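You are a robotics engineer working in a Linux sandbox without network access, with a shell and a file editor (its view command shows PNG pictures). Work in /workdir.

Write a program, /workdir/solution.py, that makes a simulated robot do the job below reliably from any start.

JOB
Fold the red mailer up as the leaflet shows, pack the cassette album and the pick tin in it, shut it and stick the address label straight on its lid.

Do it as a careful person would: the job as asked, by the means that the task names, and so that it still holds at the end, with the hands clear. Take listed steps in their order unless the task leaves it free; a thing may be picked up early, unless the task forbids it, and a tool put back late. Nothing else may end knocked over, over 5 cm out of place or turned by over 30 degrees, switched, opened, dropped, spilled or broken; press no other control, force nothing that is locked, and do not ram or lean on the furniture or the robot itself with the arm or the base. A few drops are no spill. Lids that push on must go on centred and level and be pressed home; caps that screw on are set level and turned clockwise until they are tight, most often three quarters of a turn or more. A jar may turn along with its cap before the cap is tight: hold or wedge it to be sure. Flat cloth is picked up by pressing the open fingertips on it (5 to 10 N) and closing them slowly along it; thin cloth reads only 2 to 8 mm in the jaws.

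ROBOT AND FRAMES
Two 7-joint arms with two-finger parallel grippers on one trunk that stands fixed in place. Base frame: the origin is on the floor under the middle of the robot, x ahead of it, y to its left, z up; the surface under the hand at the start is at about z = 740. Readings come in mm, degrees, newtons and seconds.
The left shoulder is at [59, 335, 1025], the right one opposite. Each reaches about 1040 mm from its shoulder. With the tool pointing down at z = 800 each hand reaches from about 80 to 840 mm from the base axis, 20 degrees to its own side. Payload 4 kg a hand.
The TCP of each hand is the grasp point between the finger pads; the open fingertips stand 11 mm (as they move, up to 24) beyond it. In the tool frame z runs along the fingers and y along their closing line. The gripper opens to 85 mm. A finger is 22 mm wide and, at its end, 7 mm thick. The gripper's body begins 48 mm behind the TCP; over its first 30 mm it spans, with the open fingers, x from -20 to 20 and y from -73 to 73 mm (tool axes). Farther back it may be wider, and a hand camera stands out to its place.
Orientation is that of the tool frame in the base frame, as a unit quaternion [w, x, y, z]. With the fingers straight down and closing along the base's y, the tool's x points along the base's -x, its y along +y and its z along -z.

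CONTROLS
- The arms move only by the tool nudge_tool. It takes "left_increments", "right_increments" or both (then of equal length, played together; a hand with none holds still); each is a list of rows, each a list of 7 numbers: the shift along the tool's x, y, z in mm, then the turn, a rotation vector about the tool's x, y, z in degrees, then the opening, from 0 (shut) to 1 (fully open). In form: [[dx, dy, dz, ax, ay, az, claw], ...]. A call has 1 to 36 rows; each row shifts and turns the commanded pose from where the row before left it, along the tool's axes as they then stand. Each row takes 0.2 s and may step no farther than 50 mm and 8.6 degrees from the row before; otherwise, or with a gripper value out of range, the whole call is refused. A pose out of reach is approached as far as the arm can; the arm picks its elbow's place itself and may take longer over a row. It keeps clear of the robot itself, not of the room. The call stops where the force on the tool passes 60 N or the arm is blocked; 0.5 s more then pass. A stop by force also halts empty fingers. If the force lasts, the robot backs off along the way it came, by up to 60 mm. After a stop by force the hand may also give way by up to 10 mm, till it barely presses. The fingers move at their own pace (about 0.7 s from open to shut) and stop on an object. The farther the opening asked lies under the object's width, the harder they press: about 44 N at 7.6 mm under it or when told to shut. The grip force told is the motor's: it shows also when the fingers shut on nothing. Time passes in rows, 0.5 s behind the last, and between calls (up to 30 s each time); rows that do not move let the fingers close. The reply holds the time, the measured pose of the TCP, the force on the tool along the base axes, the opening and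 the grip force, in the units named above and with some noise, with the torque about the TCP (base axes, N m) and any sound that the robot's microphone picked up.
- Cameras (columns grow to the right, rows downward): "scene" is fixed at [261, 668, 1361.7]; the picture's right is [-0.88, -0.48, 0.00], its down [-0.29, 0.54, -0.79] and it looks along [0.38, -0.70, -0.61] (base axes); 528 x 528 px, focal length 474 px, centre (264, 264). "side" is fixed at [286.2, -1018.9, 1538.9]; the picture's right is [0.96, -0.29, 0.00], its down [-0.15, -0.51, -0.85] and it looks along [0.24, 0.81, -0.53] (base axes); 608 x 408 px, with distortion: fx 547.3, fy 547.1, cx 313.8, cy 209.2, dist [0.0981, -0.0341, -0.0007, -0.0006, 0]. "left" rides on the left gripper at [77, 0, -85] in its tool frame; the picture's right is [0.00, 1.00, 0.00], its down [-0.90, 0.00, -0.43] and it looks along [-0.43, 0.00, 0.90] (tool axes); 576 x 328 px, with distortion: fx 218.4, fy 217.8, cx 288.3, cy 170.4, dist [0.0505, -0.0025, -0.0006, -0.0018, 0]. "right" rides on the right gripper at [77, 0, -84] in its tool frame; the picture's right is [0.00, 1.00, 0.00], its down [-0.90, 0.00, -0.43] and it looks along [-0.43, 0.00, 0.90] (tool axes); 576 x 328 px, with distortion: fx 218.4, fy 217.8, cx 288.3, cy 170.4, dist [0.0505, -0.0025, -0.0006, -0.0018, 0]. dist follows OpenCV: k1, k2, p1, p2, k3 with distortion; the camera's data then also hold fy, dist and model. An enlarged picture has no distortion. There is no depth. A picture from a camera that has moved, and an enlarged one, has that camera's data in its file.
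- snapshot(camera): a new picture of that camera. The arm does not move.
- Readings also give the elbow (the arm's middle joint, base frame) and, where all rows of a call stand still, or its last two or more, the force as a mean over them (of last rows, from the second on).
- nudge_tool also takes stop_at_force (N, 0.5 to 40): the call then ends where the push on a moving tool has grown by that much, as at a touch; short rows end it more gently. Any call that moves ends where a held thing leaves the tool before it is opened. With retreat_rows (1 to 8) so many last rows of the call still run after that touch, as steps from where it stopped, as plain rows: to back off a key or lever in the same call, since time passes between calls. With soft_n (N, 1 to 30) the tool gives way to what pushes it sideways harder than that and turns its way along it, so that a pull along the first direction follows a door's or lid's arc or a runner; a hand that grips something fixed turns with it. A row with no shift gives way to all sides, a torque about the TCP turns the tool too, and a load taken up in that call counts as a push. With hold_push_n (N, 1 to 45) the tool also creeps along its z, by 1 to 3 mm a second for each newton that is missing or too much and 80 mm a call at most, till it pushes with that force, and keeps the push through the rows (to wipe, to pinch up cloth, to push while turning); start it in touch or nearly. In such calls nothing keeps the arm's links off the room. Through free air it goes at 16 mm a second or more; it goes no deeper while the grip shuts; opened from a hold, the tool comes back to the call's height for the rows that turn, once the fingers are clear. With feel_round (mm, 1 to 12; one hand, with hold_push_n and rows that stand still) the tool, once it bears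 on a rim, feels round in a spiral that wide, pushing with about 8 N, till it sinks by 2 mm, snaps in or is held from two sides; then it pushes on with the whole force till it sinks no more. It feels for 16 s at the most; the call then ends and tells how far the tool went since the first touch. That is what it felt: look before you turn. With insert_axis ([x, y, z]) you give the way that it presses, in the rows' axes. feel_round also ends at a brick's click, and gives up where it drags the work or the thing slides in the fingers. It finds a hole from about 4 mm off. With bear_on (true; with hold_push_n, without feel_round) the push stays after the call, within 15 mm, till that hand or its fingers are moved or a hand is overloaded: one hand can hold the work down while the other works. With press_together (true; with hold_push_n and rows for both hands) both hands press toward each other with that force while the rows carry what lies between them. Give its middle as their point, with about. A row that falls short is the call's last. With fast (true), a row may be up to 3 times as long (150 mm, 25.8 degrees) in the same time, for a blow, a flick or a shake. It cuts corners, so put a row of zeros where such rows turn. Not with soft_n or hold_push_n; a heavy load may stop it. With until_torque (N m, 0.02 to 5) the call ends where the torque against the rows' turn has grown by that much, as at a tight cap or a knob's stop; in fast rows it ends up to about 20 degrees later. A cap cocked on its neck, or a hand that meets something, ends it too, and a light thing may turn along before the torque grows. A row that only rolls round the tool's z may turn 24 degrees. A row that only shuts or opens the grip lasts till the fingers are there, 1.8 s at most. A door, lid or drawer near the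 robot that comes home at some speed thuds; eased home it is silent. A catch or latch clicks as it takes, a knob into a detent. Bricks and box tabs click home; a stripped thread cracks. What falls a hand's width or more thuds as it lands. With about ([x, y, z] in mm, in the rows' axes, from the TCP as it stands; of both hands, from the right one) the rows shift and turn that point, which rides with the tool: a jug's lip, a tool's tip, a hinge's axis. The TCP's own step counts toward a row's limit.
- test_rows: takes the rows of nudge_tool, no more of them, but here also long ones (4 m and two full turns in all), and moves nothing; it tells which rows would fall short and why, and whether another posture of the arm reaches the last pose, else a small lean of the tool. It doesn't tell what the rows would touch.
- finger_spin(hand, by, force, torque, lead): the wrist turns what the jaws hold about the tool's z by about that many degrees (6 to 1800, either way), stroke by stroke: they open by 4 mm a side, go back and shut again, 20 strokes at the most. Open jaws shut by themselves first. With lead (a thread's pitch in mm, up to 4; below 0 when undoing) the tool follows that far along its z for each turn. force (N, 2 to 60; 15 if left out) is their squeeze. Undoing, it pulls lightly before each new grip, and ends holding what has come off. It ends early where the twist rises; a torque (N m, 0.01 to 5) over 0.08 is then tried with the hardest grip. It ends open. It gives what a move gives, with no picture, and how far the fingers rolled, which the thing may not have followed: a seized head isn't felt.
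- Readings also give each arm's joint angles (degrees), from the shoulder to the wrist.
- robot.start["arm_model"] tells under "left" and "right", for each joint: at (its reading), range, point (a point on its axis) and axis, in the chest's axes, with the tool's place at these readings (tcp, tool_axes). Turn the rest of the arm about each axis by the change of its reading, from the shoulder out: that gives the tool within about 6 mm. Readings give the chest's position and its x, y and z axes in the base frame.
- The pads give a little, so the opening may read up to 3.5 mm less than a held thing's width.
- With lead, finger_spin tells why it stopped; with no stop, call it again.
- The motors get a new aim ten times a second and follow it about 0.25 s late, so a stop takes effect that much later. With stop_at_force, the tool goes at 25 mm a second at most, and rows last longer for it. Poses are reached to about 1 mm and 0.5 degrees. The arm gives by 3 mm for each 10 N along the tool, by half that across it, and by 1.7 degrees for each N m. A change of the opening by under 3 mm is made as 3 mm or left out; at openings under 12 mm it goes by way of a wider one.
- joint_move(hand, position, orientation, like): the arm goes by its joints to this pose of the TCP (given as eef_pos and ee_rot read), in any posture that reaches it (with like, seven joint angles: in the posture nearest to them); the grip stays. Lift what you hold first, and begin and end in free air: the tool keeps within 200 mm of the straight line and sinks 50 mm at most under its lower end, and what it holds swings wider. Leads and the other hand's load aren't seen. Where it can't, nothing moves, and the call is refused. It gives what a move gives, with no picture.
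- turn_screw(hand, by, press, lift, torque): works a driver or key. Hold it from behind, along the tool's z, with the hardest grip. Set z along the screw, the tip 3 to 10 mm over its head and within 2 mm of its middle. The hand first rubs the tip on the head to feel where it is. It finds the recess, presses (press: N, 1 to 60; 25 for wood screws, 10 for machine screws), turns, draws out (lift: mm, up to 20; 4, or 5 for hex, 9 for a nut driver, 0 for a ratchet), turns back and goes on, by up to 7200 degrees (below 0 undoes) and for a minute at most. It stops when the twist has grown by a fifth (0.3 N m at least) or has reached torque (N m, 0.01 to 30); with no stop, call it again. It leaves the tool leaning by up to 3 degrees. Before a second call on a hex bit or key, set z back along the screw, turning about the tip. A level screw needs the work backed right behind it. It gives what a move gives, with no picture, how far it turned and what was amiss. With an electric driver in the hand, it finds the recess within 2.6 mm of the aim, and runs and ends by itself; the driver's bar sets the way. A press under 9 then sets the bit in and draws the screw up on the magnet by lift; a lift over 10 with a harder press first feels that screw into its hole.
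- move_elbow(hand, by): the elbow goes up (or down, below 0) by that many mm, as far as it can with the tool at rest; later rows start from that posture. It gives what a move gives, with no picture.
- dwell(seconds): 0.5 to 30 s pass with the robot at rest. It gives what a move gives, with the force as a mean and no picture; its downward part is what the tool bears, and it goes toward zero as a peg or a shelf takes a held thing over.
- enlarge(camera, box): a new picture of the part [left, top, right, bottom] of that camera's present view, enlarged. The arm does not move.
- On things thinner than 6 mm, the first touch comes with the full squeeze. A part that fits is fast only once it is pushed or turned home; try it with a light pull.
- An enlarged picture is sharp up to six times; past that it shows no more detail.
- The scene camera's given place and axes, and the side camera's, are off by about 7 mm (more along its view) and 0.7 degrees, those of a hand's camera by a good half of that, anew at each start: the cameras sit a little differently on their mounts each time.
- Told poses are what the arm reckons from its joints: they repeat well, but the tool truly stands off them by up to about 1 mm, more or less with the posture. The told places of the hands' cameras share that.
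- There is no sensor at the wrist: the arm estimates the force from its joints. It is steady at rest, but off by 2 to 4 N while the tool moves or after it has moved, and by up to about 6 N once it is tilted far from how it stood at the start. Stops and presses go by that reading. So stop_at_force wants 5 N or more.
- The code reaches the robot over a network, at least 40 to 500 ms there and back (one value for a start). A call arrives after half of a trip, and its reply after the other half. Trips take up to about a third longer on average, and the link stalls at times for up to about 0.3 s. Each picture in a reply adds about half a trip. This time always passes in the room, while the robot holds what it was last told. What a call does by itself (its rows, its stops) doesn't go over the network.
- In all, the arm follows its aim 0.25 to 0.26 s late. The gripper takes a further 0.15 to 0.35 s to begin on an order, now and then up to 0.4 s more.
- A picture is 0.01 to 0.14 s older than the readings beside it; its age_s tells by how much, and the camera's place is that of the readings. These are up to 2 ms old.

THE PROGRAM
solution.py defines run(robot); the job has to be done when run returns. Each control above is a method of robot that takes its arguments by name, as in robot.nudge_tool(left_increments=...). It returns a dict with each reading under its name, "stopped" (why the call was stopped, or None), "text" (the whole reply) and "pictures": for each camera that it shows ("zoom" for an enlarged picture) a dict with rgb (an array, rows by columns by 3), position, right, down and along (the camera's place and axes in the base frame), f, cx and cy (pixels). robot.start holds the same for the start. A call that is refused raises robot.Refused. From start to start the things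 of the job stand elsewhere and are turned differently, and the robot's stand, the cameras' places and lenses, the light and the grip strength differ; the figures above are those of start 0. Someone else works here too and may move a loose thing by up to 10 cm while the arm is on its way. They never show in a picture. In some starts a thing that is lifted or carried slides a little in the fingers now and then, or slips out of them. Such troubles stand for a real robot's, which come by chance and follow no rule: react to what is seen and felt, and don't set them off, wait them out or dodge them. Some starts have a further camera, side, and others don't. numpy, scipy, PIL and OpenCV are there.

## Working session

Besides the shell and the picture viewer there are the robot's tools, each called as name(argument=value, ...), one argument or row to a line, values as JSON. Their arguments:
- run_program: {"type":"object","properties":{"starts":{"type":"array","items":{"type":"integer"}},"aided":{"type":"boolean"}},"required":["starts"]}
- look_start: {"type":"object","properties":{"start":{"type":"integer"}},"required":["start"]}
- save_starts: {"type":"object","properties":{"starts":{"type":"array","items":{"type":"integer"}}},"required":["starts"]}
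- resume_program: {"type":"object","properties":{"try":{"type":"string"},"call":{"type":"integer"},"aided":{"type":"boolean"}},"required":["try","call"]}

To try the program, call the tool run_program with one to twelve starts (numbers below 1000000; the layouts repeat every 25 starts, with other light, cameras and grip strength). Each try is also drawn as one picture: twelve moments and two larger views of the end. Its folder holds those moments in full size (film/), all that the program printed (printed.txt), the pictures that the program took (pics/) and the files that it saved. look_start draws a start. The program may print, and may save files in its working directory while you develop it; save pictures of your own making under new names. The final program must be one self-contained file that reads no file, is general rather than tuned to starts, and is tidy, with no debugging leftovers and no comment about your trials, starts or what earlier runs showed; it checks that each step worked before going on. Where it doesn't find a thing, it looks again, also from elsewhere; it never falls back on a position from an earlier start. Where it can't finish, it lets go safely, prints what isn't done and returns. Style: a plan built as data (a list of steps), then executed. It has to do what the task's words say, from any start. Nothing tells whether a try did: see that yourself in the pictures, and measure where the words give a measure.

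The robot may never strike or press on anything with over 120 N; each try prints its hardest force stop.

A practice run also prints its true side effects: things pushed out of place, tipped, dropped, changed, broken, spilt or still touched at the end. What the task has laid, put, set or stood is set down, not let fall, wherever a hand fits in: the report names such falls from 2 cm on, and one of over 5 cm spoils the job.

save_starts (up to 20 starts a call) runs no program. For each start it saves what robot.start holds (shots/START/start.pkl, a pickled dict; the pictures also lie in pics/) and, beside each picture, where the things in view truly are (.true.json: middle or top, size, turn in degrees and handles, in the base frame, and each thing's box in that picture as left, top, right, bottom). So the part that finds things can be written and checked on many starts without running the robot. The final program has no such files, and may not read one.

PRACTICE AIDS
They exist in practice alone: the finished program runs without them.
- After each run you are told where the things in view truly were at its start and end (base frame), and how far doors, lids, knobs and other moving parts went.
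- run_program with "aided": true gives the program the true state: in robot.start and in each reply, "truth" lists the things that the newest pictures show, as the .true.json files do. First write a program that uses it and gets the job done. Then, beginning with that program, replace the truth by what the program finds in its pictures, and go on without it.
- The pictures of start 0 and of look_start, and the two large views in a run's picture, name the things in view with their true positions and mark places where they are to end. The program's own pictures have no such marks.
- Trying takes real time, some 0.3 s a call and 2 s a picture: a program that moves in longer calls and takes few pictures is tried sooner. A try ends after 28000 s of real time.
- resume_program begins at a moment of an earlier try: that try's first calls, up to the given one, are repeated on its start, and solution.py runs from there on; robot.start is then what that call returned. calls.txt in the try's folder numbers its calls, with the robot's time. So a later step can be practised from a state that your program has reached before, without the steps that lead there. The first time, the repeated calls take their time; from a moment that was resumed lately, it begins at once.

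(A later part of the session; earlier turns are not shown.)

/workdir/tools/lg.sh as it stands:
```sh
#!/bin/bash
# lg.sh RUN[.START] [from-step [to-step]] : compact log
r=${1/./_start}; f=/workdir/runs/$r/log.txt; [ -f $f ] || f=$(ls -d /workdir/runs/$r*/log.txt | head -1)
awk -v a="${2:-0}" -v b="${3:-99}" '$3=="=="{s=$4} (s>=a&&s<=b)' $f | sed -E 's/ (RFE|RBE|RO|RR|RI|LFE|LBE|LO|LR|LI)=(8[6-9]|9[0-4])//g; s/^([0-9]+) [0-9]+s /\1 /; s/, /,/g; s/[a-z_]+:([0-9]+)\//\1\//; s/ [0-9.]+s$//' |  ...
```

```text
truly, parts that move: red mailer right front ear turns from 90 (shut) to 0 (open) degrees: -0 at the start, -27.9 to 154.8 on the way, 89.4 at the end; red mailer front wall turns from 90 (shut) to 0 (open) degrees: 0 at the start, 0 to 146.8 on the way, 87.1 at the end; red mailer right wall top turns from 90 (shut) to 0 (open) degrees: 0 at the start, 0 to 94.3 on the way, 89.4 at the end; red mailer right outer wall turns from 90 (shut) to 0 (open) degrees: -0 at the start, -0 to 90.5 on the way, 89.4 at the end; red mailer right inner wall turns from 90 (shut) to 0 (open) degrees: 0 at the start, 0 to 109.1 on the way, 89.8 at the end; red mailer left inner wall turns from 90 (shut) to 0 (open) degrees: 0 at the start, 0 to 109 on the way, 89 at the end; red mailer left front ear turns from 90 (shut) to 0 (open) degrees: -0 at the start, -27.9 to 163.2 on the way, 89.4 at the end; red mailer left wall top turns from 90 (shut) to 0 (open) degrees: 0 at the start, 0 to 92.2 on the way, 90.2 at the end
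all done 1038s real 1726s

start 3: the program ran to its end; ended at 966 s after 374 calls; force stops 0; side effects: none; picture: runs/080_start3/film.png
truly, at the start (base frame, mm): red mailer middle [609.0, 116.0, 741.0], turned -94.0 degrees; cassette album middle [772.0, 279.0, 774.0], turned -93.0 degrees; red mailer inside top [613.0, 116.0, 743.0], turned -94.0 degrees; pick tin middle [660.0, 362.0, 750.0], turned -70.0 degrees; address label middle [655.0, -332.0, 816.0], turned -78.0 degrees; red mailer left front ear middle [539.0, 230.0, 742.0], turned to -0.0 degrees (shut 90.0, open 0.0); red mailer left wall top middle [619.0, 259.0, 742.0], turned to 0.0 degrees (shut 90.0, open 0.0); red mailer left inner wall middle [621.0, 287.0, 742.0], turned to 0.0 degrees (shut 90.0, open 0.0); red mailer left outer wall middle [617.0, 230.0, 742.0], turned to 0.0 degrees (shut 90.0, open 0.0); red mailer front wall middle [530.0, 122.0, 741.0], turned to -0.0 degrees (shut 90.0, open 0.0); red mailer right front ear middle [524.0, 13.0, 741.0], turned to 0.0 degrees (shut 90.0, open 0.0); red mailer left back ear middle [695.0, 219.0, 741.0], turned to 0.0 degrees (shut 90.0, open 0.0); red mailer right inner wall middle [598.0, -55.0, 742.0], turned to 0.0 degrees (shut 90.0, open 0.0); red mailer right wall top middle [600.0, -26.0, 742.0], turned to 0.0 degrees (shut 90.0, open 0.0); red mailer right outer wall middle [602.0, 2.0, 741.0], turned to 0.0 degrees (shut 90.0, open 0.0); red mailer back wall middle [689.0, 111.0, 741.0], turned to -0.0 degrees (shut 90.0, open 0.0)
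truly, at the end (base frame, mm): red mailer middle [613.0, -10.0, 741.0], turned -90.0 degrees; cassette album middle [611.0, -11.0, 751.0], turned -90.0 degrees; red mailer inside top [617.0, -10.0, 743.0], turned -90.0 degrees; pick tin middle [613.0, -11.0, 770.0], turned -90.0 degrees; address label middle [655.0, -332.0, 816.0], turned -78.0 degrees; red mailer right lid wing middle [706.0, -106.0, 833.0], turned to 0.0 degrees (shut 90.0, open 0.0); red mailer tuck flap middle [754.0, -11.0, 889.0], turned to -0.0 degrees (shut 90.0, open 0.0); red mailer lid middle [706.0, -10.0, 832.0], turned to -33.7 degrees (shut 90.0, open 0.0); red mailer right back ear middle [646.0, -95.0, 768.0], turned to 89.4 degrees (shut 90.0, open 0.0); red mailer right wall top middle [612.0, -95.0, 793.0], turned to 87.8 degrees (shut 90.0, open 0.0); red mailer left wall top middle [613.0, 76.0, 793.0], turned to 88.5 degrees (shut 90.0, open 0.0); red mailer right outer wall middle [612.0, -98.0, 767.0], turned to 89.4 degrees (shut 90.0, open 0.0); red mailer right inner wall middle [612.0, -91.0, 768.0], turned to 91.4 degrees (shut 90.0, open 0.0); red mailer back wall middle [670.0, -10.0, 767.0], turned to 83.7 degrees (shut 90.0, open 0.0); red mailer left lid wing middle [706.0, 85.0, 834.0], turned to 5.6 degrees (shut 90.0, open 0.0); red mailer left front ear middle [581.0, 76.0, 767.0], turned to 89.4 degrees (shut 90.0, open 0.0)
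truly, parts that move: red mailer left front ear turns from 90 (shut) to 0 (open) degrees: -0 at the start, -27.9 to 163.3 on the way, 89.4 at the end; red mailer left wall top turns from 90 (shut) to 0 (open) degrees: 0 at the start, 0 to 92 on the way, 88.5 at the end; red mailer left inner wall turns from 90 (shut) to 0 (open) degrees: 0 at the start, 0 to 103 on the way, 90.7 at the end; red mailer left outer wall turns from 90 (shut) to 0 (open) degrees: 0 at the start, 0 to 90.5 on the way, 89.4 at the end; red mailer front wall turns from 90 (shut) to 0 (open) degrees: -0 at the start, -0 to 146.6 on the way, 86.6 at the end; red mailer right front ear turns from 90 (shut) to 0 (open) degrees: 0 at the start, -27.9 to 154.4 on the way, 89.4 at the end; red mailer left back ear turns from 90 (shut) to 0 (open) degrees: 0 at the start, -1.1 to 159.8 on the way, 89.4 at the end; red mailer right inner wall turns from 90 (shut) to 0 (open) degrees: 0 at the start, 0 to 109.6 on the way, 91.4 at the end
failed at 17 hold the lid upright: the lid is not in the fingers 966s real 1373s

start 4: the program ran to its end; ended at 1059 s after 454 calls; force stops 0; side effects: none; picture: runs/080_start4/film.png
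truly, at the start (base frame, mm): red mailer middle [626.0, 10.0, 741.0], turned -79.0 degrees; cassette album middle [750.0, 226.0, 774.0], turned -54.0 degrees; red mailer inside top [630.0, 11.0, 743.0], turned -79.0 degrees; pick tin middle [609.0, 302.0, 750.0], turned -83.0 degrees; address label middle [727.0, -303.0, 816.0], turned -95.0 degrees; red mailer left inner wall middle [594.0, 178.0, 741.0], turned to 0.0 degrees (shut 90.0, open 0.0); red mailer left front ear middle [529.0, 102.0, 741.0], turned to -0.0 degrees (shut 90.0, open 0.0); red mailer left wall top middle [599.0, 150.0, 741.0], turned to 0.0 degrees (shut 90.0, open 0.0); red mailer left outer wall middle [605.0, 122.0, 741.0], turned to -0.0 degrees (shut 90.0, open 0.0); red mailer left back ear middle [683.0, 131.0, 741.0], turned to 0.0 degrees (shut 90.0, open 0.0); red mailer front wall middle [549.0, -5.0, 741.0], turned to 0.0 degrees (shut 90.0, open 0.0); red mailer right front ear middle [570.0, -111.0, 741.0], turned to -0.0 degrees (shut 90.0, open 0.0); red mailer back wall middle [705.0, 25.0, 741.0], turned to -0.0 degrees (shut 90.0, open 0.0); red mailer left lid wing middle [764.0, 134.0, 741.0], turned to 0.0 degrees (shut 90.0, open 0.0); red mailer right wall top middle [653.0, -130.0, 741.0], turned to 0.0 degrees (shut 90.0, open 0.0); red mailer right outer wall middle [648.0, -102.0, 741.0], turned to -0.0 degrees (shut 90.0, open 0.0)
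truly, at the end (base frame, mm): red mailer middle [556.0, -9.0, 741.0], turned -88.0 degrees; cassette album middle [544.0, -11.0, 751.0], turned -88.0 degrees; red mailer inside top [560.0, -8.0, 743.0], turned -88.0 degrees; pick tin middle [549.0, -10.0, 770.0], turned -88.0 degrees; address label middle [561.0, -11.0, 792.0], turned -88.0 degrees; red mailer right wall top middle [559.0, -94.0, 793.0], turned to 88.0 degrees (shut 90.0, open 0.0); red mailer left wall top middle [554.0, 77.0, 793.0], turned to 88.7 degrees (shut 90.0, open 0.0); red mailer right front ear middle [526.0, -95.0, 767.0], turned to 89.4 degrees (shut 90.0, open 0.0); red mailer right outer wall middle [559.0, -97.0, 767.0], turned to 89.4 degrees (shut 90.0, open 0.0); red mailer left front ear middle [521.0, 76.0, 767.0], turned to 89.4 degrees (shut 90.0, open 0.0); red mailer right inner wall middle [558.0, -90.0, 768.0], turned to 91.2 degrees (shut 90.0, open 0.0); red mailer right lid wing middle [565.0, -82.0, 772.0], turned to 101.0 degrees (shut 90.0, open 0.0); red mailer left outer wall middle [553.0, 80.0, 767.0], turned to 89.4 degrees (shut 90.0, open 0.0); red mailer left inner wall middle [554.0, 73.0, 768.0], turned to 90.5 degrees (shut 90.0, open 0.0); red mailer right back ear middle [592.0, -93.0, 768.0], turned to 89.5 degrees (shut 90.0, open 0.0); red mailer left lid wing middle [560.0, 64.0, 772.0], turned to 103.3 degrees (shut 90.0, open 0.0)
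truly, parts that move: red mailer left inner wall turns from 90 (shut) to 0 (open) degrees: 0 at the start, 0 to 109.2 on the way, 90.5 at the end; red mailer left front ear turns from 90 (shut) to 0 (open) degrees: -0 at the start, -32.7 to 162.3 on the way, 89.4 at the end; red mailer left wall top turns from 90 (shut) to 0 (open) degrees: 0 at the start, 0 to 91.4 on the way, 88.7 at the end; red mailer left outer wall turns from 90 (shut) to 0 (open) degrees: -0 at the start, -0 to 90.5 on the way, 89.4 at the end; red mailer left back ear turns from 90 (shut) to 0 (open) degrees: 0 at the start, -0.2 to 160.6 on the way, 89.4 at the end; red mailer front wall turns from 90 (shut) to 0 (open) degrees: 0 at the start, 0 to 147.8 on the way, 86.3 at the end; red mailer right front ear turns from 90 (shut) to 0 (open) degrees: -0 at the start, -32.7 to 157.9 on the way, 89.4 at the end; red mailer back wall turns from 90 (shut) to 0 (open) degrees: -0 at the start, -2.7 to 96.9 on the way, 83.9 at the end
all done 1059s real 1735s

start 5: the program ran to its end; ended at 1024 s after 379 calls; force stops 0; side effects: none; picture: runs/080_start5/film.png
truly, at the start (base frame, mm): red mailer middle [637.0, -169.0, 741.0], turned -76.0 degrees; cassette album middle [853.0, 137.0, 774.0], turned -51.0 degrees; red mailer inside top [641.0, -168.0, 743.0], turned -76.0 degrees; pick tin middle [598.0, 176.0, 750.0], turned -96.0 degrees; address label middle [745.0, -376.0, 816.0], turned -109.0 degrees; red mailer right front ear middle [587.0, -293.0, 741.0], turned to -0.0 degrees (shut 90.0, open 0.0); red mailer right inner wall middle [678.0, -335.0, 741.0], turned to 0.0 degrees (shut 90.0, open 0.0); red mailer right wall top middle [672.0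, -307.0, 741.0], turned to 0.0 degrees (shut 90.0, open 0.0); red mailer right outer wall middle [665.0, -279.0, 741.0], turned to -0.0 degrees (shut 90.0, open 0.0); red mailer front wall middle [560.0, -188.0, 741.0], turned to 0.0 degrees (shut 90.0, open 0.0); red mailer left inner wall middle [596.0, -2.0, 741.0], turned to 0.0 degrees (shut 90.0, open 0.0); red mailer left wall top middle [603.0, -30.0, 741.0], turned to 0.0 degrees (shut 90.0, open 0.0); red mailer left front ear middle [535.0, -82.0, 741.0], turned to -0.0 degrees (shut 90.0, open 0.0); red mailer left outer wall middle [610.0, -58.0, 741.0], turned to -0.0 degrees (shut 90.0, open 0.0); red mailer right back ear middle [739.0, -255.0, 741.0], turned to 0.0 degrees (shut 90.0, open 0.0); label feeder middle [795.0, -393.0, 777.0], turned -109.0 degrees
truly, at the end (base frame, mm): red mailer middle [611.0, -40.0, 741.0], turned -90.0 degrees; cassette album middle [610.0, -42.0, 751.0], turned -90.0 degrees; red mailer inside top [615.0, -40.0, 743.0], turned -90.0 degrees; pick tin middle [611.0, -43.0, 770.0], turned -89.0 degrees; address label middle [745.0, -376.0, 816.0], turned -109.0 degrees; red mailer right lid wing middle [706.0, -135.0, 833.0], turned to 0.0 degrees (shut 90.0, open 0.0); red mailer tuck flap middle [753.0, -40.0, 889.0], turned to -0.0 degrees (shut 90.0, open 0.0); red mailer lid middle [705.0, -40.0, 832.0], turned to -34.4 degrees (shut 90.0, open 0.0); red mailer right wall top middle [612.0, -125.0, 793.0], turned to 90.1 degrees (shut 90.0, open 0.0); red mailer right back ear middle [645.0, -125.0, 768.0], turned to 89.4 degrees (shut 90.0, open 0.0); red mailer left wall top middle [611.0, 45.0, 793.0], turned to 90.2 degrees (shut 90.0, open 0.0); red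 mailer right outer wall middle [612.0, -129.0, 767.0], turned to 89.4 degrees (shut 90.0, open 0.0); red mailer right inner wall middle [612.0, -121.0, 767.0], turned to 89.1 degrees (shut 90.0, open 0.0); red mailer left lid wing middle [704.0, 55.0, 834.0], turned to 3.4 degrees (shut 90.0, open 0.0); red mailer left front ear middle [580.0, 45.0, 767.0], turned to 89.4 degrees (shut 90.0, open 0.0); red mailer back wall middle [668.0, -40.0, 767.0], turned to 84.1 degrees (shut 90.0, open 0.0)
truly, parts that move: red mailer right front ear turns from 90 (shut) to 0 (open) degrees: -0 at the start, -27.8 to 158.5 on the way, 89.4 at the end; red mailer right inner wall turns from 90 (shut) to 0 (open) degrees: 0 at the start, 0 to 109.3 on the way, 89.1 at the end; red mailer right wall top turns from 90 (shut) to 0 (open) degrees: 0 at the start, 0 to 94.3 on the way, 90.1 at the end; red mailer right outer wall turns from 90 (shut) to 0 (open) degrees: -0 at the start, -0 to 90.4 on the way, 89.4 at the end; red mailer front wall turns from 90 (shut) to 0 (open) degrees: 0 at the start, 0 to 146.1 on the way, 87.1 at the end; red mailer left inner wall turns from 90 (shut) to 0 (open) degrees: 0 at the start, 0 to 109.2 on the way, 89 at the end; red mailer left wall top turns from 90 (shut) to 0 (open) degrees: 0 at the start, 0 to 93.8 on the way, 90.2 at the end; red mailer left front ear turns from 90 (shut) to 0 (open) degrees: -0 at the start, -27.8 to 163.5 on the way, 89.4 at the end
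failed at 17 hold the lid upright: the lid is not in the fingers 1024s real 1421s

start 6: the program ran to its end; ended at 812 s after 356 calls; force stops 0; side effects: none; picture: runs/080_start6/film.png
truly, at the start (base frame, mm): red mailer middle [622.0, 0.0, 741.0], turned -103.0 degrees; cassette album middle [755.0, 170.0, 774.0], turned -77.0 degrees; red mailer inside top [626.0, -1.0, 743.0], turned -103.0 degrees; pick tin middle [731.0, 318.0, 750.0], turned -82.0 degrees; address label middle [770.0, -359.0, 816.0], turned -112.0 degrees; red mailer right inner wall middle [585.0, -167.0, 741.0], turned to 0.0 degrees (shut 90.0, open 0.0); red mailer right front ear middle [522.0, -89.0, 741.0], turned to -0.0 degrees (shut 90.0, open 0.0); red mailer right wall top middle [591.0, -140.0, 741.0], turned to 0.0 degrees (shut 90.0, open 0.0); red mailer right outer wall middle [597.0, -112.0, 741.0], turned to -0.0 degrees (shut 90.0, open 0.0); red mailer left front ear middle [570.0, 122.0, 741.0], turned to -0.0 degrees (shut 90.0, open 0.0); red mailer left inner wall middle [660.0, 167.0, 741.0], turned to 0.0 degrees (shut 90.0, open 0.0); red mailer right back ear middle [675.0, -123.0, 741.0], turned to 0.0 degrees (shut 90.0, open 0.0); red mailer left wall top middle [654.0, 139.0, 741.0], turned to 0.0 degrees (shut 90.0, open 0.0); red mailer left outer wall middle [647.0, 111.0, 741.0], turned to -0.0 degrees (shut 90.0, open 0.0); red mailer front wall middle [545.0, 17.0, 741.0], turned to -0.0 degrees (shut 90.0, open 0.0); red mailer back wall middle [700.0, -18.0, 741.0], turned to -0.0 degrees (shut 90.0, open 0.0)
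truly, at the end (base frame, mm): red mailer middle [611.0, -78.0, 741.0], turned -91.0 degrees; cassette album middle [608.0, -81.0, 751.0], turned -90.0 degrees; red mailer inside top [615.0, -78.0, 743.0], turned -91.0 degrees; pick tin middle [613.0, -79.0, 770.0], turned -91.0 degrees; address label middle [770.0, -359.0, 816.0], turned -112.0 degrees; red mailer right lid wing middle [703.0, -175.0, 834.0], turned to 0.0 degrees (shut 90.0, open 0.0); red mailer tuck flap middle [750.0, -81.0, 891.0], turned to -0.0 degrees (shut 90.0, open 0.0); red mailer lid middle [704.0, -80.0, 833.0], turned to -32.5 degrees (shut 90.0, open 0.0); red mailer right wall top middle [610.0, -164.0, 793.0], turned to 86.5 degrees (shut 90.0, open 0.0); red mailer right back ear middle [643.0, -164.0, 768.0], turned to 89.4 degrees (shut 90.0, open 0.0); red mailer right outer wall middle [610.0, -167.0, 767.0], turned to 89.4 degrees (shut 90.0, open 0.0); red mailer right inner wall middle [610.0, -160.0, 768.0], turned to 92.7 degrees (shut 90.0, open 0.0); red mailer left wall top middle [612.0, 7.0, 793.0], turned to 88.2 degrees (shut 90.0, open 0.0); red mailer back wall middle [668.0, -79.0, 767.0], turned to 83.5 degrees (shut 90.0, open 0.0); red mailer left lid wing middle [704.0, 15.0, 836.0], turned to 9.3 degrees (shut 90.0, open 0.0); red mailer right front ear middle [578.0, -163.0, 767.0], turned to 89.4 degrees (shut 90.0, open 0.0)
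truly, parts that move: red mailer right inner wall turns from 90 (shut) to 0 (open) degrees: 0 at the start, 0 to 109.7 on the way, 92.7 at the end; red mailer right front ear turns from 90 (shut) to 0 (open) degrees: -0 at the start, -27.9 to 154.8 on the way, 89.4 at the end; red mailer right wall top turns from 90 (shut) to 0 (open) degrees: 0 at the start, 0 to 92.6 on the way, 86.5 at the end; red mailer right outer wall turns from 90 (shut) to 0 (open) degrees: -0 at the start, -0 to 90.5 on the way, 89.4 at the end; red mailer left front ear turns from 90 (shut) to 0 (open) degrees: -0 at the start, -27.9 to 160.5 on the way, 89.4 at the end; red mailer left inner wall turns from 90 (shut) to 0 (open) degrees: 0 at the start, 0 to 109.6 on the way, 91 at the end; red mailer right back ear turns from 90 (shut) to 0 (open) degrees: 0 at the start, 0 to 166.9 on the way, 89.4 at the end; red mailer left wall top turns from 90 (shut) to 0 (open) degrees: 0 at the start, 0 to 91.5 on the way, 88.2 at the end
failed at 17 hold the lid upright: the lid is not in the fingers 812s real 1178s

start 7: the program ran to its end; ended at 1131 s after 466 calls; force stops 0; side effects: none; picture: runs/080_start7/film.png
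truly, at the start (base frame, mm): red mailer middle [593.0, 71.0, 741.0], turned -92.0 degrees; cassette album middle [747.0, 345.0, 774.0], turned -52.0 degrees; red mailer inside top [597.0, 70.0, 743.0], turned -92.0 degrees; pick tin middle [593.0, 347.0, 750.0], turned -89.0 degrees; address label middle [722.0, -218.0, 816.0], turned -103.0 degrees; red mailer right inner wall middle [588.0, -101.0, 741.0], turned to 0.0 degrees (shut 90.0, open 0.0); red mailer right wall top middle [589.0, -72.0, 741.0], turned to 0.0 degrees (shut 90.0, open 0.0); red mailer right front ear middle [512.0, -35.0, 741.0], turned to -0.0 degrees (shut 90.0, open 0.0); red mailer right outer wall middle [590.0, -43.0, 741.0], turned to -0.0 degrees (shut 90.0, open 0.0); red mailer right back ear middle [668.0, -40.0, 741.0], turned to 0.0 degrees (shut 90.0, open 0.0); red mailer front wall middle [514.0, 73.0, 741.0], turned to 0.0 degrees (shut 90.0, open 0.0); red mailer back wall middle [672.0, 68.0, 741.0], turned to -0.0 degrees (shut 90.0, open 0.0); red mailer right lid wing middle [749.0, -29.0, 741.0], turned to 0.0 degrees (shut 90.0, open 0.0); label feeder middle [774.0, -230.0, 777.0], turned -103.0 degrees; red mailer left front ear middle [518.0, 181.0, 741.0], turned to -0.0 degrees (shut 90.0, open 0.0); red mailer left inner wall middle [598.0, 242.0, 741.0], turned to 0.0 degrees (shut 90.0, open 0.0)
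truly, at the end (base frame, mm): red mailer middle [561.0, -1.0, 741.0], turned -88.0 degrees; cassette album middle [550.0, -4.0, 751.0], turned -87.0 degrees; red mailer inside top [565.0, -1.0, 743.0], turned -88.0 degrees; pick tin middle [556.0, -3.0, 770.0], turned -87.0 degrees; address label middle [569.0, -4.0, 792.0], turned -88.0 degrees; red mailer left wall top middle [558.0, 84.0, 793.0], turned to 86.9 degrees (shut 90.0, open 0.0); red mailer right wall top middle [565.0, -86.0, 793.0], turned to 86.6 degrees (shut 90.0, open 0.0); red mailer right front ear middle [533.0, -87.0, 767.0], turned to 89.4 degrees (shut 90.0, open 0.0); red mailer left front ear middle [526.0, 83.0, 767.0], turned to 89.4 degrees (shut 90.0, open 0.0); red mailer left outer wall middle [558.0, 87.0, 767.0], turned to 89.4 degrees (shut 90.0, open 0.0); red mailer right outer wall middle [565.0, -90.0, 767.0], turned to 89.4 degrees (shut 90.0, open 0.0); red mailer left inner wall middle [558.0, 80.0, 768.0], turned to 92.3 degrees (shut 90.0, open 0.0); red mailer right inner wall middle [565.0, -82.0, 768.0], turned to 92.6 degrees (shut 90.0, open 0.0); red mailer left lid wing middle [565.0, 72.0, 772.0], turned to 103.3 degrees (shut 90.0, open 0.0); red mailer right lid wing middle [571.0, -74.0, 772.0], turned to 100.9 degrees (shut 90.0, open 0.0); red mailer left back ear middle [591.0, 85.0, 768.0], turned to 89.4 degrees (shut 90.0, open 0.0)
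truly, parts that move: red mailer right inner wall turns from 90 (shut) to 0 (open) degrees: 0 at the start, 0 to 108.9 on the way, 92.6 at the end; red mailer right wall top turns from 90 (shut) to 0 (open) degrees: 0 at the start, 0 to 92.5 on the way, 86.6 at the end; red mailer right front ear turns from 90 (shut) to 0 (open) degrees: -0 at the start, -27.9 to 158.2 on the way, 89.4 at the end; red mailer right outer wall turns from 90 (shut) to 0 (open) degrees: -0 at the start, -0 to 90.5 on the way, 89.4 at the end; red mailer right back ear turns from 90 (shut) to 0 (open) degrees: 0 at the start, 0 to 161.6 on the way, 89.8 at the end; red mailer front wall turns from 90 (shut) to 0 (open) degrees: 0 at the start, 0 to 146.6 on the way, 87 at the end; red mailer back wall turns from 90 (shut) to 0 (open) degrees: -0 at the start, -2.3 to 89.1 on the way, 83.7 at the end; red mailer right lid wing turns from 90 (shut) to 0 (open) degrees: 0 at the start, 0 to 172 on the way, 100.9 at the end
all done 1131s real 1762s

start 9: the program ran to its end; ended at 1066 s after 453 calls; force stops 0; side effects: none; picture: runs/080_start9/film.png
truly, at the start (base frame, mm): red mailer middle [621.0, 7.0, 741.0], turned -89.0 degrees; cassette album middle [808.0, 332.0, 774.0], turned -58.0 degrees; red mailer inside top [625.0, 7.0, 743.0], turned -89.0 degrees; pick tin middle [569.0, 314.0, 750.0], turned -96.0 degrees; address label middle [719.0, -250.0, 816.0], turned -104.0 degrees; red mailer left front ear middle [541.0, 114.0, 741.0], turned to -0.0 degrees (shut 90.0, open 0.0); red mailer left inner wall middle [617.0, 178.0, 741.0], turned to 0.0 degrees (shut 90.0, open 0.0); red mailer right front ear middle [546.0, -103.0, 741.0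], turned to -0.0 degrees (shut 90.0, open 0.0); red mailer left wall top middle [618.0, 150.0, 741.0], turned to 0.0 degrees (shut 90.0, open 0.0); red mailer left outer wall middle [619.0, 121.0, 741.0], turned to -0.0 degrees (shut 90.0, open 0.0); red mailer right inner wall middle [626.0, -164.0, 741.0], turned to 0.0 degrees (shut 90.0, open 0.0); red mailer right wall top middle [625.0, -135.0, 741.0], turned to 0.0 degrees (shut 90.0, open 0.0); red mailer front wall middle [542.0, 5.0, 741.0], turned to 0.0 degrees (shut 90.0, open 0.0); red mailer right outer wall middle [624.0, -107.0, 741.0], turned to -0.0 degrees (shut 90.0, open 0.0); red mailer left back ear middle [697.0, 118.0, 741.0], turned to 0.0 degrees (shut 90.0, open 0.0); red mailer right back ear middle [702.0, -99.0, 741.0], turned to 0.0 degrees (shut 90.0, open 0.0)
truly, at the end (base frame, mm): red mailer middle [561.0, -9.0, 741.0], turned -87.0 degrees; cassette album middle [552.0, -10.0, 751.0], turned -87.0 degrees; pick tin middle [557.0, -11.0, 770.0], turned -87.0 degrees; address label middle [567.0, -10.0, 792.0], turned -88.0 degrees; red mailer right wall top middle [566.0, -94.0, 793.0], turned to 86.5 degrees (shut 90.0, open 0.0); red mailer left wall top middle [556.0, 76.0, 793.0], turned to 88.2 degrees (shut 90.0, open 0.0); red mailer right front ear middle [534.0, -96.0, 767.0], turned to 89.4 degrees (shut 90.0, open 0.0); red mailer right outer wall middle [566.0, -97.0, 767.0], turned to 89.4 degrees (shut 90.0, open 0.0); red mailer left front ear middle [524.0, 74.0, 767.0], turned to 89.4 degrees (shut 90.0, open 0.0); red mailer right inner wall middle [566.0, -90.0, 768.0], turned to 92.7 degrees (shut 90.0, open 0.0); red mailer right lid wing middle [572.0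, -82.0, 772.0], turned to 100.7 degrees (shut 90.0, open 0.0); red mailer left outer wall middle [556.0, 80.0, 767.0], turned to 89.4 degrees (shut 90.0, open 0.0); red mailer left inner wall middle [556.0, 72.0, 768.0], turned to 91.0 degrees (shut 90.0, open 0.0); red mailer left lid wing middle [564.0, 64.0, 772.0], turned to 103.3 degrees (shut 90.0, open 0.0); red mailer front wall middle [506.0, -12.0, 767.0], turned to 87.0 degrees (shut 90.0, open 0.0); red mailer lid middle [568.0, -8.0, 790.0], turned to 98.5 degrees (shut 90.0, open 0.0)
truly, parts that move: red mailer left front ear turns from 90 (shut) to 0 (open) degrees: -0 at the start, -27.5 to 163.3 on the way, 89.4 at the end; red mailer left inner wall turns from 90 (shut) to 0 (open) degrees: 0 at the start, 0 to 108.4 on the way, 91 at the end; red mailer right front ear turns from 90 (shut) to 0 (open) degrees: -0 at the start, -27.5 to 157.4 on the way, 89.4 at the end; red mailer left wall top turns from 90 (shut) to 0 (open) degrees: 0 at the start, 0 to 92.2 on the way, 88.2 at the end; red mailer left outer wall turns from 90 (shut) to 0 (open) degrees: -0 at the start, -0 to 90.5 on the way, 89.4 at the end; red mailer right inner wall turns from 90 (shut) to 0 (open) degrees: 0 at the start, 0 to 109.3 on the way, 92.7 at the end; red mailer right wall top turns from 90 (shut) to 0 (open) degrees: 0 at the start, 0 to 93.6 on the way, 86.5 at the end; red mailer front wall turns from 90 (shut) to 0 (open) degrees: 0 at the start, 0 to 146 on the way, 87 at the end
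all done 1066s real 1663s

start 10: the program ran to its end; ended at 1091 s after 465 calls; force stops 0; side effects: none; picture: runs/080_start10/film.png
truly, at the start (base frame, mm): red mailer middle [604.0, 15.0, 741.0], turned -90.0 degrees; cassette album middle [835.0, 283.0, 774.0], turned -95.0 degrees; red mailer inside top [608.0, 15.0, 743.0], turned -90.0 degrees; pick tin middle [761.0, 259.0, 750.0], turned -67.0 degrees; address label middle [787.0, -325.0, 816.0], turned -90.0 degrees; red mailer right front ear middle [526.0, -93.0, 741.0], turned to -0.0 degrees (shut 90.0, open 0.0); red mailer right wall top middle [604.0, -128.0, 741.0], turned to 0.0 degrees (shut 90.0, open 0.0); red mailer right inner wall middle [604.0, -156.0, 741.0], turned to 0.0 degrees (shut 90.0, open 0.0); red mailer right outer wall middle [604.0, -99.0, 741.0], turned to -0.0 degrees (shut 90.0, open 0.0); red mailer front wall middle [525.0, 15.0, 741.0], turned to 0.0 degrees (shut 90.0, open 0.0); red mailer right back ear middle [683.0, -93.0, 741.0], turned to 0.0 degrees (shut 90.0, open 0.0); red mailer back wall middle [684.0, 15.0, 741.0], turned to -0.0 degrees (shut 90.0, open 0.0); red mailer left front ear middle [526.0, 123.0, 741.0], turned to -0.0 degrees (shut 90.0, open 0.0); red mailer left inner wall middle [604.0, 186.0, 741.0], turned to 0.0 degrees (shut 90.0, open 0.0); red mailer left wall top middle [604.0, 158.0, 741.0], turned to 0.0 degrees (shut 90.0, open 0.0); red mailer right lid wing middle [763.0, -80.0, 741.0], turned to 0.0 degrees (shut 90.0, open 0.0)
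truly, at the end (base frame, mm): red mailer middle [557.0, -10.0, 741.0], turned -89.0 degrees; cassette album middle [544.0, -12.0, 751.0], turned -89.0 degrees; pick tin middle [550.0, -11.0, 770.0], turned -89.0 degrees; address label middle [562.0, -11.0, 792.0], turned -88.0 degrees; red mailer right wall top middle [559.0, -95.0, 793.0], turned to 88.4 degrees (shut 90.0, open 0.0); red mailer right front ear middle [527.0, -96.0, 767.0], turned to 89.4 degrees (shut 90.0, open 0.0); red mailer left wall top middle [555.0, 75.0, 793.0], turned to 89.7 degrees (shut 90.0, open 0.0); red mailer right outer wall middle [559.0, -98.0, 767.0], turned to 89.4 degrees (shut 90.0, open 0.0); red mailer right inner wall middle [559.0, -91.0, 768.0], turned to 90.8 degrees (shut 90.0, open 0.0); red mailer left front ear middle [523.0, 75.0, 767.0], turned to 89.4 degrees (shut 90.0, open 0.0); red mailer right lid wing middle [565.0, -83.0, 772.0], turned to 100.8 degrees (shut 90.0, open 0.0); red mailer left outer wall middle [555.0, 79.0, 767.0], turned to 89.4 degrees (shut 90.0, open 0.0); red mailer right back ear middle [592.0, -94.0, 768.0], turned to 89.5 degrees (shut 90.0, open 0.0); red mailer left inner wall middle [555.0, 72.0, 768.0], turned to 89.5 degrees (shut 90.0, open 0.0); red mailer left lid wing middle [562.0, 63.0, 772.0], turned to 103.3 degrees (shut 90.0, open 0.0); red mailer left back ear middle [588.0, 76.0, 768.0], turned to 89.4 degrees (shut 90.0, open 0.0)
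truly, parts that move: red mailer right front ear turns from 90 (shut) to 0 (open) degrees: -0 at the start, -27.9 to 156.9 on the way, 89.4 at the end; red mailer right wall top turns from 90 (shut) to 0 (open) degrees: 0 at the start, 0 to 92.1 on the way, 88.4 at the end; red mailer right inner wall turns from 90 (shut) to 0 (open) degrees: 0 at the start, 0 to 109.9 on the way, 90.8 at the end; red mailer right outer wall turns from 90 (shut) to 0 (open) degrees: -0 at the start, -0 to 90.5 on the way, 89.4 at the end; red mailer front wall turns from 90 (shut) to 0 (open) degrees: 0 at the start, 0 to 146.6 on the way, 87.1 at the end; red mailer right back ear turns from 90 (shut) to 0 (open) degrees: 0 at the start, 0 to 165.8 on the way, 89.5 at the end; red mailer back wall turns from 90 (shut) to 0 (open) degrees: -0 at the start, -2.6 to 104.6 on the way, 84.1 at the end; red mailer left front ear turns from 90 (shut) to 0 (open) degrees: -0 at the start, -27.9 to 162.7 on the way, 89.4 at the end
all done 1091s real 1690s

start 18: the program ran to its end; ended at 1212 s after 472 calls; force stops 0; side effects: none; picture: runs/080_start18/film.png
truly, at the start (base frame, mm): red mailer middle [626.0, -30.0, 741.0], turned -74.0 degrees; cassette album middle [781.0, 236.0, 774.0], turned -110.0 degrees; red mailer inside top [629.0, -29.0, 743.0], turned -74.0 degrees; pick tin middle [542.0, 293.0, 750.0], turned -101.0 degrees; address label middle [571.0, -350.0, 816.0], turned -76.0 degrees; label feeder middle [623.0, -338.0, 777.0], turned -76.0 degrees; red mailer left inner wall middle [578.0, 134.0, 741.0], turned to 0.0 degrees (shut 90.0, open 0.0); red mailer right front ear middle [581.0, -156.0, 741.0], turned to -0.0 degrees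 (shut 90.0, open 0.0); red mailer left wall top middle [586.0, 107.0, 741.0], turned to 0.0 degrees (shut 90.0, open 0.0); red mailer left front ear middle [520.0, 52.0, 741.0], turned to -0.0 degrees (shut 90.0, open 0.0); red mailer left outer wall middle [594.0, 79.0, 741.0], turned to -0.0 degrees (shut 90.0, open 0.0); red mailer right inner wall middle [673.0, -194.0, 741.0], turned to 0.0 degrees (shut 90.0, open 0.0); red mailer right wall top middle [665.0, -167.0, 741.0], turned to 0.0 degrees (shut 90.0, open 0.0); red mailer right outer wall middle [657.0, -139.0, 741.0], turned to -0.0 degrees (shut 90.0, open 0.0); red mailer front wall middle [549.0, -52.0, 741.0], turned to 0.0 degrees (shut 90.0, open 0.0); red mailer left back ear middle [670.0, 96.0, 741.0], turned to 0.0 degrees (shut 90.0, open 0.0)
truly, at the end (base frame, mm): red mailer middle [559.0, -1.0, 741.0], turned -87.0 degrees; cassette album middle [551.0, -3.0, 751.0], turned -87.0 degrees; red mailer inside top [562.0, 0.0, 743.0], turned -87.0 degrees; pick tin middle [554.0, -3.0, 770.0], turned -87.0 degrees; address label middle [564.0, -4.0, 792.0], turned -87.0 degrees; label feeder middle [623.0, -338.0, 777.0], turned -76.0 degrees; red mailer left wall top middle [555.0, 85.0, 793.0], turned to 90.0 degrees (shut 90.0, open 0.0); red mailer right wall top middle [562.0, -86.0, 793.0], turned to 88.8 degrees (shut 90.0, open 0.0); red mailer right front ear middle [530.0, -87.0, 767.0], turned to 89.4 degrees (shut 90.0, open 0.0); red mailer left front ear middle [522.0, 83.0, 767.0], turned to 89.4 degrees (shut 90.0, open 0.0); red mailer left outer wall middle [554.0, 88.0, 767.0], turned to 89.4 degrees (shut 90.0, open 0.0); red mailer right outer wall middle [563.0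, -89.0, 767.0], turned to 89.4 degrees (shut 90.0, open 0.0); red mailer left inner wall middle [555.0, 81.0, 767.0], turned to 89.2 degrees (shut 90.0, open 0.0); red mailer right inner wall middle [562.0, -82.0, 768.0], turned to 90.4 degrees (shut 90.0, open 0.0); red mailer left lid wing middle [561.0, 72.0, 772.0], turned to 103.3 degrees (shut 90.0, open 0.0); red mailer right lid wing middle [568.0, -74.0, 772.0], turned to 100.9 degrees (shut 90.0, open 0.0)
truly, parts that move: red mailer left inner wall turns from 90 (shut) to 0 (open) degrees: 0 at the start, 0 to 109.4 on the way, 89.2 at the end; red mailer right front ear turns from 90 (shut) to 0 (open) degrees: -0 at the start, -29.7 to 156.1 on the way, 89.4 at the end; red mailer left wall top turns from 90 (shut) to 0 (open) degrees: 0 at the start, 0 to 92.3 on the way, 90 at the end; red mailer left front ear turns from 90 (shut) to 0 (open) degrees: -0 at the start, -29.7 to 162.6 on the way, 89.4 at the end; red mailer left outer wall turns from 90 (shut) to 0 (open) degrees: -0 at the start, -0 to 90.5 on the way, 89.4 at the end; red mailer right inner wall turns from 90 (shut) to 0 (open) degrees: 0 at the start, 0 to 109.4 on the way, 90.4 at the end; red mailer right wall top turns from 90 (shut) to 0 (open) degrees: 0 at the start, 0 to 94.3 on the way, 88.8 at the end; red mailer right outer wall turns from 90 (shut) to 0 (open) degrees: -0 at the start, -0 to 90.5 on the way, 89.4 at the end
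all done 1212s real 1867s

start 23: the program ran to its end; ended at 838 s after 355 calls; force stops 0; side effects: none; picture: runs/080_start23/film.png
truly, at the start (base frame, mm): red mailer middle [620.0, 30.0, 741.0], turned -92.0 degrees; cassette album middle [773.0, 263.0, 774.0], turned -103.0 degrees; red mailer inside top [624.0, 30.0, 743.0], turned -92.0 degrees; pick tin middle [615.0, 322.0, 750.0], turned -72.0 degrees; address label middle [619.0, -346.0, 816.0], turned -66.0 degrees; red mailer right inner wall middle [614.0, -141.0, 741.0], turned to 0.0 degrees (shut 90.0, open 0.0); red mailer right front ear middle [538.0, -76.0, 741.0], turned to -0.0 degrees (shut 90.0, open 0.0); red mailer right wall top middle [615.0, -113.0, 741.0], turned to 0.0 degrees (shut 90.0, open 0.0); label feeder middle [668.0, -325.0, 777.0], turned -66.0 degrees; red mailer right outer wall middle [616.0, -84.0, 741.0], turned to -0.0 degrees (shut 90.0, open 0.0); red mailer right back ear middle [694.0, -81.0, 741.0], turned to 0.0 degrees (shut 90.0, open 0.0); red mailer left front ear middle [546.0, 141.0, 741.0], turned to -0.0 degrees (shut 90.0, open 0.0); red mailer front wall middle [541.0, 33.0, 741.0], turned to -0.0 degrees (shut 90.0, open 0.0); red mailer left inner wall middle [626.0, 201.0, 741.0], turned to 0.0 degrees (shut 90.0, open 0.0); red mailer left wall top middle [625.0, 173.0, 741.0], turned to 0.0 degrees (shut 90.0, open 0.0); red mailer left outer wall middle [624.0, 144.0, 741.0], turned to -0.0 degrees (shut 90.0, open 0.0)
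truly, at the end (base frame, mm): red mailer middle [613.0, -11.0, 741.0], turned -90.0 degrees; cassette album middle [613.0, -12.0, 751.0], turned -90.0 degrees; red mailer inside top [617.0, -11.0, 743.0], turned -90.0 degrees; pick tin middle [615.0, -13.0, 770.0], turned -90.0 degrees; address label middle [656.0, -338.0, 815.0], turned -81.0 degrees; red mailer right lid wing middle [707.0, -107.0, 833.0], turned to 0.0 degrees (shut 90.0, open 0.0); red mailer tuck flap middle [754.0, -12.0, 889.0], turned to 0.0 degrees (shut 90.0, open 0.0); red mailer lid middle [706.0, -11.0, 832.0], turned to -33.7 degrees (shut 90.0, open 0.0); red mailer right wall top middle [613.0, -96.0, 793.0], turned to 87.3 degrees (shut 90.0, open 0.0); red mailer right back ear middle [646.0, -96.0, 768.0], turned to 89.4 degrees (shut 90.0, open 0.0); red mailer left wall top middle [614.0, 74.0, 793.0], turned to 89.0 degrees (shut 90.0, open 0.0); red mailer right outer wall middle [613.0, -100.0, 767.0], turned to 89.4 degrees (shut 90.0, open 0.0); red mailer right inner wall middle [613.0, -92.0, 768.0], turned to 91.9 degrees (shut 90.0, open 0.0); red mailer left lid wing middle [706.0, 84.0, 835.0], turned to 8.6 degrees (shut 90.0, open 0.0); red mailer back wall middle [670.0, -11.0, 767.0], turned to 83.8 degrees (shut 90.0, open 0.0); red mailer left front ear middle [582.0, 74.0, 767.0], turned to 89.4 degrees (shut 90.0, open 0.0)
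truly, parts that move: red mailer right inner wall turns from 90 (shut) to 0 (open) degrees: 0 at the start, 0 to 109.5 on the way, 91.9 at the end; red mailer right front ear turns from 90 (shut) to 0 (open) degrees: -0 at the start, -30.7 to 157.1 on the way, 89.4 at the end; red mailer right wall top turns from 90 (shut) to 0 (open) degrees: 0 at the start, 0 to 92.6 on the way, 87.3 at the end; red mailer right outer wall turns from 90 (shut) to 0 (open) degrees: -0 at the start, -0 to 90.5 on the way, 89.4 at the end; red mailer right back ear turns from 90 (shut) to 0 (open) degrees: 0 at the start, 0 to 165.7 on the way, 89.4 at the end; red mailer left front ear turns from 90 (shut) to 0 (open) degrees: -0 at the start, -30.7 to 161 on the way, 89.4 at the end; red mailer front wall turns from 90 (shut) to 0 (open) degrees: -0 at the start, -0 to 147.4 on the way, 87.8 at the end; red mailer left inner wall turns from 90 (shut) to 0 (open) degrees: 0 at the start, 0 to 109.4 on the way, 90.2 at the end
failed at 17 hold the lid upright: the lid is not in the fingers 838s real 1204s
```

```bash
cd /workdir && W=175 tools/lg.sh 080.2 17 21; W=175 tools/lg.sh 080.3 17 17 | head -24
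```

```text
309 == 17 hold the lid upright
313   FIT35 hold_lid:1571 MAILER x=564.0(+2.0) y=-8.8(-0.8) yaw=-0.1(-0.1) BW=86.0(+2.0) L=-35.4(-1.5) m=0.87 n=527
315 UNSETTLED right 1575/<lambda>:1918
317 UNSETTLED right 1575/<lambda>:1918
318   FIT36 hold_lid:1575 MAILER x=565.4(+3.4) y=-5.8(+2.2) yaw=-0.1(-0.1) m=0.83 n=236
319 hold_lid:1576 r[119,-32,127] F[3,-2,0] e1 g72.1 T(562,-8,0) BW=84 L=-34 LW=6  
320 hold_lid:1577 r[119,-32,127] F[3,1,-2] e0 g14.0 T(562,-8,0) BW=84 L=-34 LW=6  
321 1578/grip:852 r[119,-32,127] F[2,1,-2] e0 g3.1 T(562,-8,0) BW=84 L=-34 LW=6  
322 hold_lid:1579 r[58,-32,149] F[4,0,1] e1 g3.1 T(561,-8,0) FW=87 BW=84 L=5 LW=6  
326   FIT37 hold_lid:1581 MAILER x=562.9(+1.9) y=-9.3(-1.3) yaw=0.0(+0.0) BW=85.3(+1.3) L=3.9(-1.3) m=0.94 n=463
327 == 18 fold the lid's left wing in
329 swing left [-19,25,14,115,109,-85,-39] 
331 1603/pinch_wing:1589 l[30,64,105] F[0,1,2] e1 g0.0 T(561,-10,1) BW=84 L=5 LW=127  
333 1603/pinch_wing:1591 l[25,125,115] F[0,-3,2] e0 g0.0 T(561,-9,0) L=5 LW=67  
334 1603/pinch_wing:1592 l[46,54,119] F[-1,0,3] e1 g34.3 T(561,-9,0) BW=84 L=5 LW=131  
335 1603/pinch_wing:1593 l[57,52,119] F[0,-4,2] e1 g6.6 T(562,-8,0) BW=84 L=6 LW=172  
336 fold_left_wing:1604 r[59,-143,194] F[2,-1,-2] e1 g29.7 T(561,-8,0) FW=87 BW=84 L=5 LW=172  
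337 == 19 fold the lid's right wing in
339 1608/pinch_wing:1589 r[30,-65,106] F[2,-2,-2] e2 g0.0 T(560,-6,-1) L=4 LW=172 RW=120  
341 1608/pinch_wing:1591 r[25,-125,116] F[3,0,-1] e1 g0.0 T(561,-9,0) L=5 LW=172 RW=63  
342 1608/pinch_wing:1592 r[46,-55,119] F[3,-4,-1] e1 g34.3 T(561,-8,0) L=5 LW=172 RW=129  
343 1608/pinch_wing:1593 r[57,-53,119] F[6,-2,0] e1 g6.3 T(561,-9,0) L=5 LW=172 RW=172  
345 fold_right_wing:1610 r[54,-52,119] F[3,-1,-1] e1 g14.0 T(561,-9,0) L=5 LW=172 RW=155  
346 fold_right_wing:1611 r[55,-100,132] F[5,0,-3] e0 g14.0 T(561,-10,1) BW=84 L=5 LW=172 RW=101  
347 fold_right_wing:1612 r[54,-170,151] F[4,0,-1] e1 g14.0 T(561,-9,1) BW=84 L=5 LW=172 RW=101  
349 swing right [-31,8,-13,107,139,-60,45] 
353   FIT38 fold_right_wing:1614 MAILER x=563.4(+2.4) y=-7.8(+1.2) yaw=0.2(-0.8) BW=85.5(+1.4) L=3.3(-1.4) RW=102.1(+1.4) m=0.90 n=457
354 == 20 tuck the flap in
356 swing right [-57,56,-110,93,40,90,131] 
358 tuck_flap:1630 r[87,0,178] F[1,1,-1] e0 g0.0 T(561,-9,1) FW=87 BW=84 L=5 LW=172 RW=101  
359 tuck_flap:1631 r[22,0,153] F[5,1,4] e6 g0.0 T(559,-8,-1) BW=84 L=5 TF=105 LW=172 RW=101  
360 1634/swing:1627 l[27,50,110] F[1,-3,4] e1 g6.6 r[-21,1,123] F[0,1,3] e3 g0.0 T(563,-9,0) FW=87 BW=84 L=34 TF=109 LW=172 RW=101  
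361 1634/swing:1627 l[12,50,99] F[3,-4,2] e1 g6.6 r[-37,0,100] F[0,2,1] e2 g0.0 T(565,-9,1) FW=87 L=50 TF=108 LW=172 RW=101  
362 1634/swing:1627 l[2,51,84] F[3,-4,3] e1 g6.3 r[-46,-1,72] F[-2,1,0] e1 g0.0 T(567,-8,3) FW=87 L=66 TF=106 LW=172 RW=101  
363 1634/swing:1627 l[-3,51,72] F[2,-2,4] e1 g6.3 r[-48,-1,51] F[0,1,1] e1 g0.0 T(568,-8,5) FW=87 L=77 TF=104 LW=172 RW=101  
364 tuck_flap:1641 r[-80,-30,109] F[2,1,-2] e1 g0.0 T(567,-8,4) FW=87 BW=84 L=77 TF=92 LW=172 RW=101  
365 tuck_flap:1642 r[-11,-9,102] F[2,0,-2] e1 g0.0 T(567,-8,4) FW=87 L=77 TF=92 LW=172 RW=101  
366 tuck_flap:1643 r[-20,-10,85] F[5,3,1] e1 g0.0 T(567,-8,4) FW=87 L=78 TF=91 LW=172 RW=101  
367 tuck_flap:1645 l[-18,99,74] F[-1,-5,3] e1 g12.2 T(560,18,6) L=78 TF=91 LW=128 RW=100  
368 tuck_flap:1646 r[-23,-10,77] F[3,-4,27] e18 g0.0 T(560,18,6) L=82 TF=91 LW=172 RW=100  
369 tuck_flap:1647 l[-34,200,104] F[0,-3,3] e0 g12.2 T(552,31,9) FW=87 BW=84 L=92 TF=85 RW=100  
370 == 21 press the lid shut
371 press_lid:1656 r[-27,-10,56] F[1,-1,2] e1 g0.0 T(552,31,9) FW=87 BW=84 L=95 TF=83 RW=100  
373 press_lid:1658 r[-24,-10,73] F[2,1,-2] e1 g0.0 T(552,31,9) FW=87 BW=84 L=95 TF=83 RW=100  
374 press_lid:1659 r[0,-100,150] F[2,1,-2] e1 g0.0 T(552,31,9) LW=164 RW=100  
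378   FIT39 press_lid:1661 MAILER x=554.0(+2.0) y=28.6(-2.4) yaw=9.4(+0.4) BW=86.4(+2.3) L=97.0(+1.8) m=0.86 n=376
320 == 17 hold the lid upright
324   FIT36 hold_lid:1571 MAILER x=614.5(+1.5) y=-9.6(+0.4) yaw=-0.7(-0.7) BW=85.1(+1.4) L=-35.4(-1.7) m=0.90 n=536
326 swing right [-66,67,-82,100,-8,71,54] 
328 UNSETTLED right 1575/<lambda>:1918
330 UNSETTLED right 1575/<lambda>:1918
331   FIT37 hold_lid:1575 MAILER x=614.9(+1.9) y=-8.1(+1.9) yaw=-0.5(-0.5) m=0.81 n=234
332 hold_lid:1576 r[104,-103,159] F[1,-2,1] e81 g69.2 T(613,-10,0) BW=84 L=-34 LW=6  
333 hold_lid:1577 r[103,-103,159] F[1,2,0] e80 g14.4 T(613,-10,0) BW=84 L=-34 LW=6  
334 1578/grip:852 r[103,-103,159] F[1,2,0] e81 g0.0 T(613,-10,0) BW=84 L=-34 LW=6  
334 FAILED the lid is not in the fingers ['hold_lid:1578','pinch:862']
335 let_go:973 l[-47,112,212] F[1,0,2] e1 g85.3 T(613,-10,0) BW=84 L=-34 LW=6  
336 974/feel:845 l[-81,157,342] F[-1,0,-1] e0 g85.3 T(613,-10,0) BW=84 L=-34 LW=6  
337 let_go:973 r[103,-103,159] F[1,2,0] e81 g12.0 T(613,-10,0) BW=84 L=-34 LW=6  
338 974/feel:845 r[104,-104,159] F[1,2,0] e66 g12.0 T(613,-10,0) BW=84 L=-34 LW=6  
342 swing right [-71,56,-111,106,45,60,144] 
344   FIT38 hold_lid:1571 MAILER x=614.3(+1.3) y=-9.1(+0.9) yaw=-0.9(-0.9) BW=84.6(+0.9) L=-35.0(-1.3) m=0.92 n=534
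346 swing right [-66,67,-82,100,-8,71,54] 
348 UNSETTLED right 1575/<lambda>:1918
350 UNSETTLED right 1575/<lambda>:1918
351   FIT39 hold_lid:1575 MAILER x=614.3(+1.3) y=-7.7(+2.3) yaw=-0.4(-0.4) m=0.79 n=229
352 hold_lid:1576 r[107,-97,156] F[0,0,0] e73 g70.4 T(613,-10,0) BW=84 L=-34 LW=6  
353 hold_lid:1577 r[106,-97,156] F[1,3,0] e74 g14.4 T(613,-10,0) BW=84 L=-34 LW=6  
354 1578/grip:852 r[106,-97,155] F[1,3,0] e73 g0.0 T(613,-10,0) BW=84 L=-34 LW=6  
354 FAILED the lid is not in the fingers ['hold_lid:1578','pinch:862']
```

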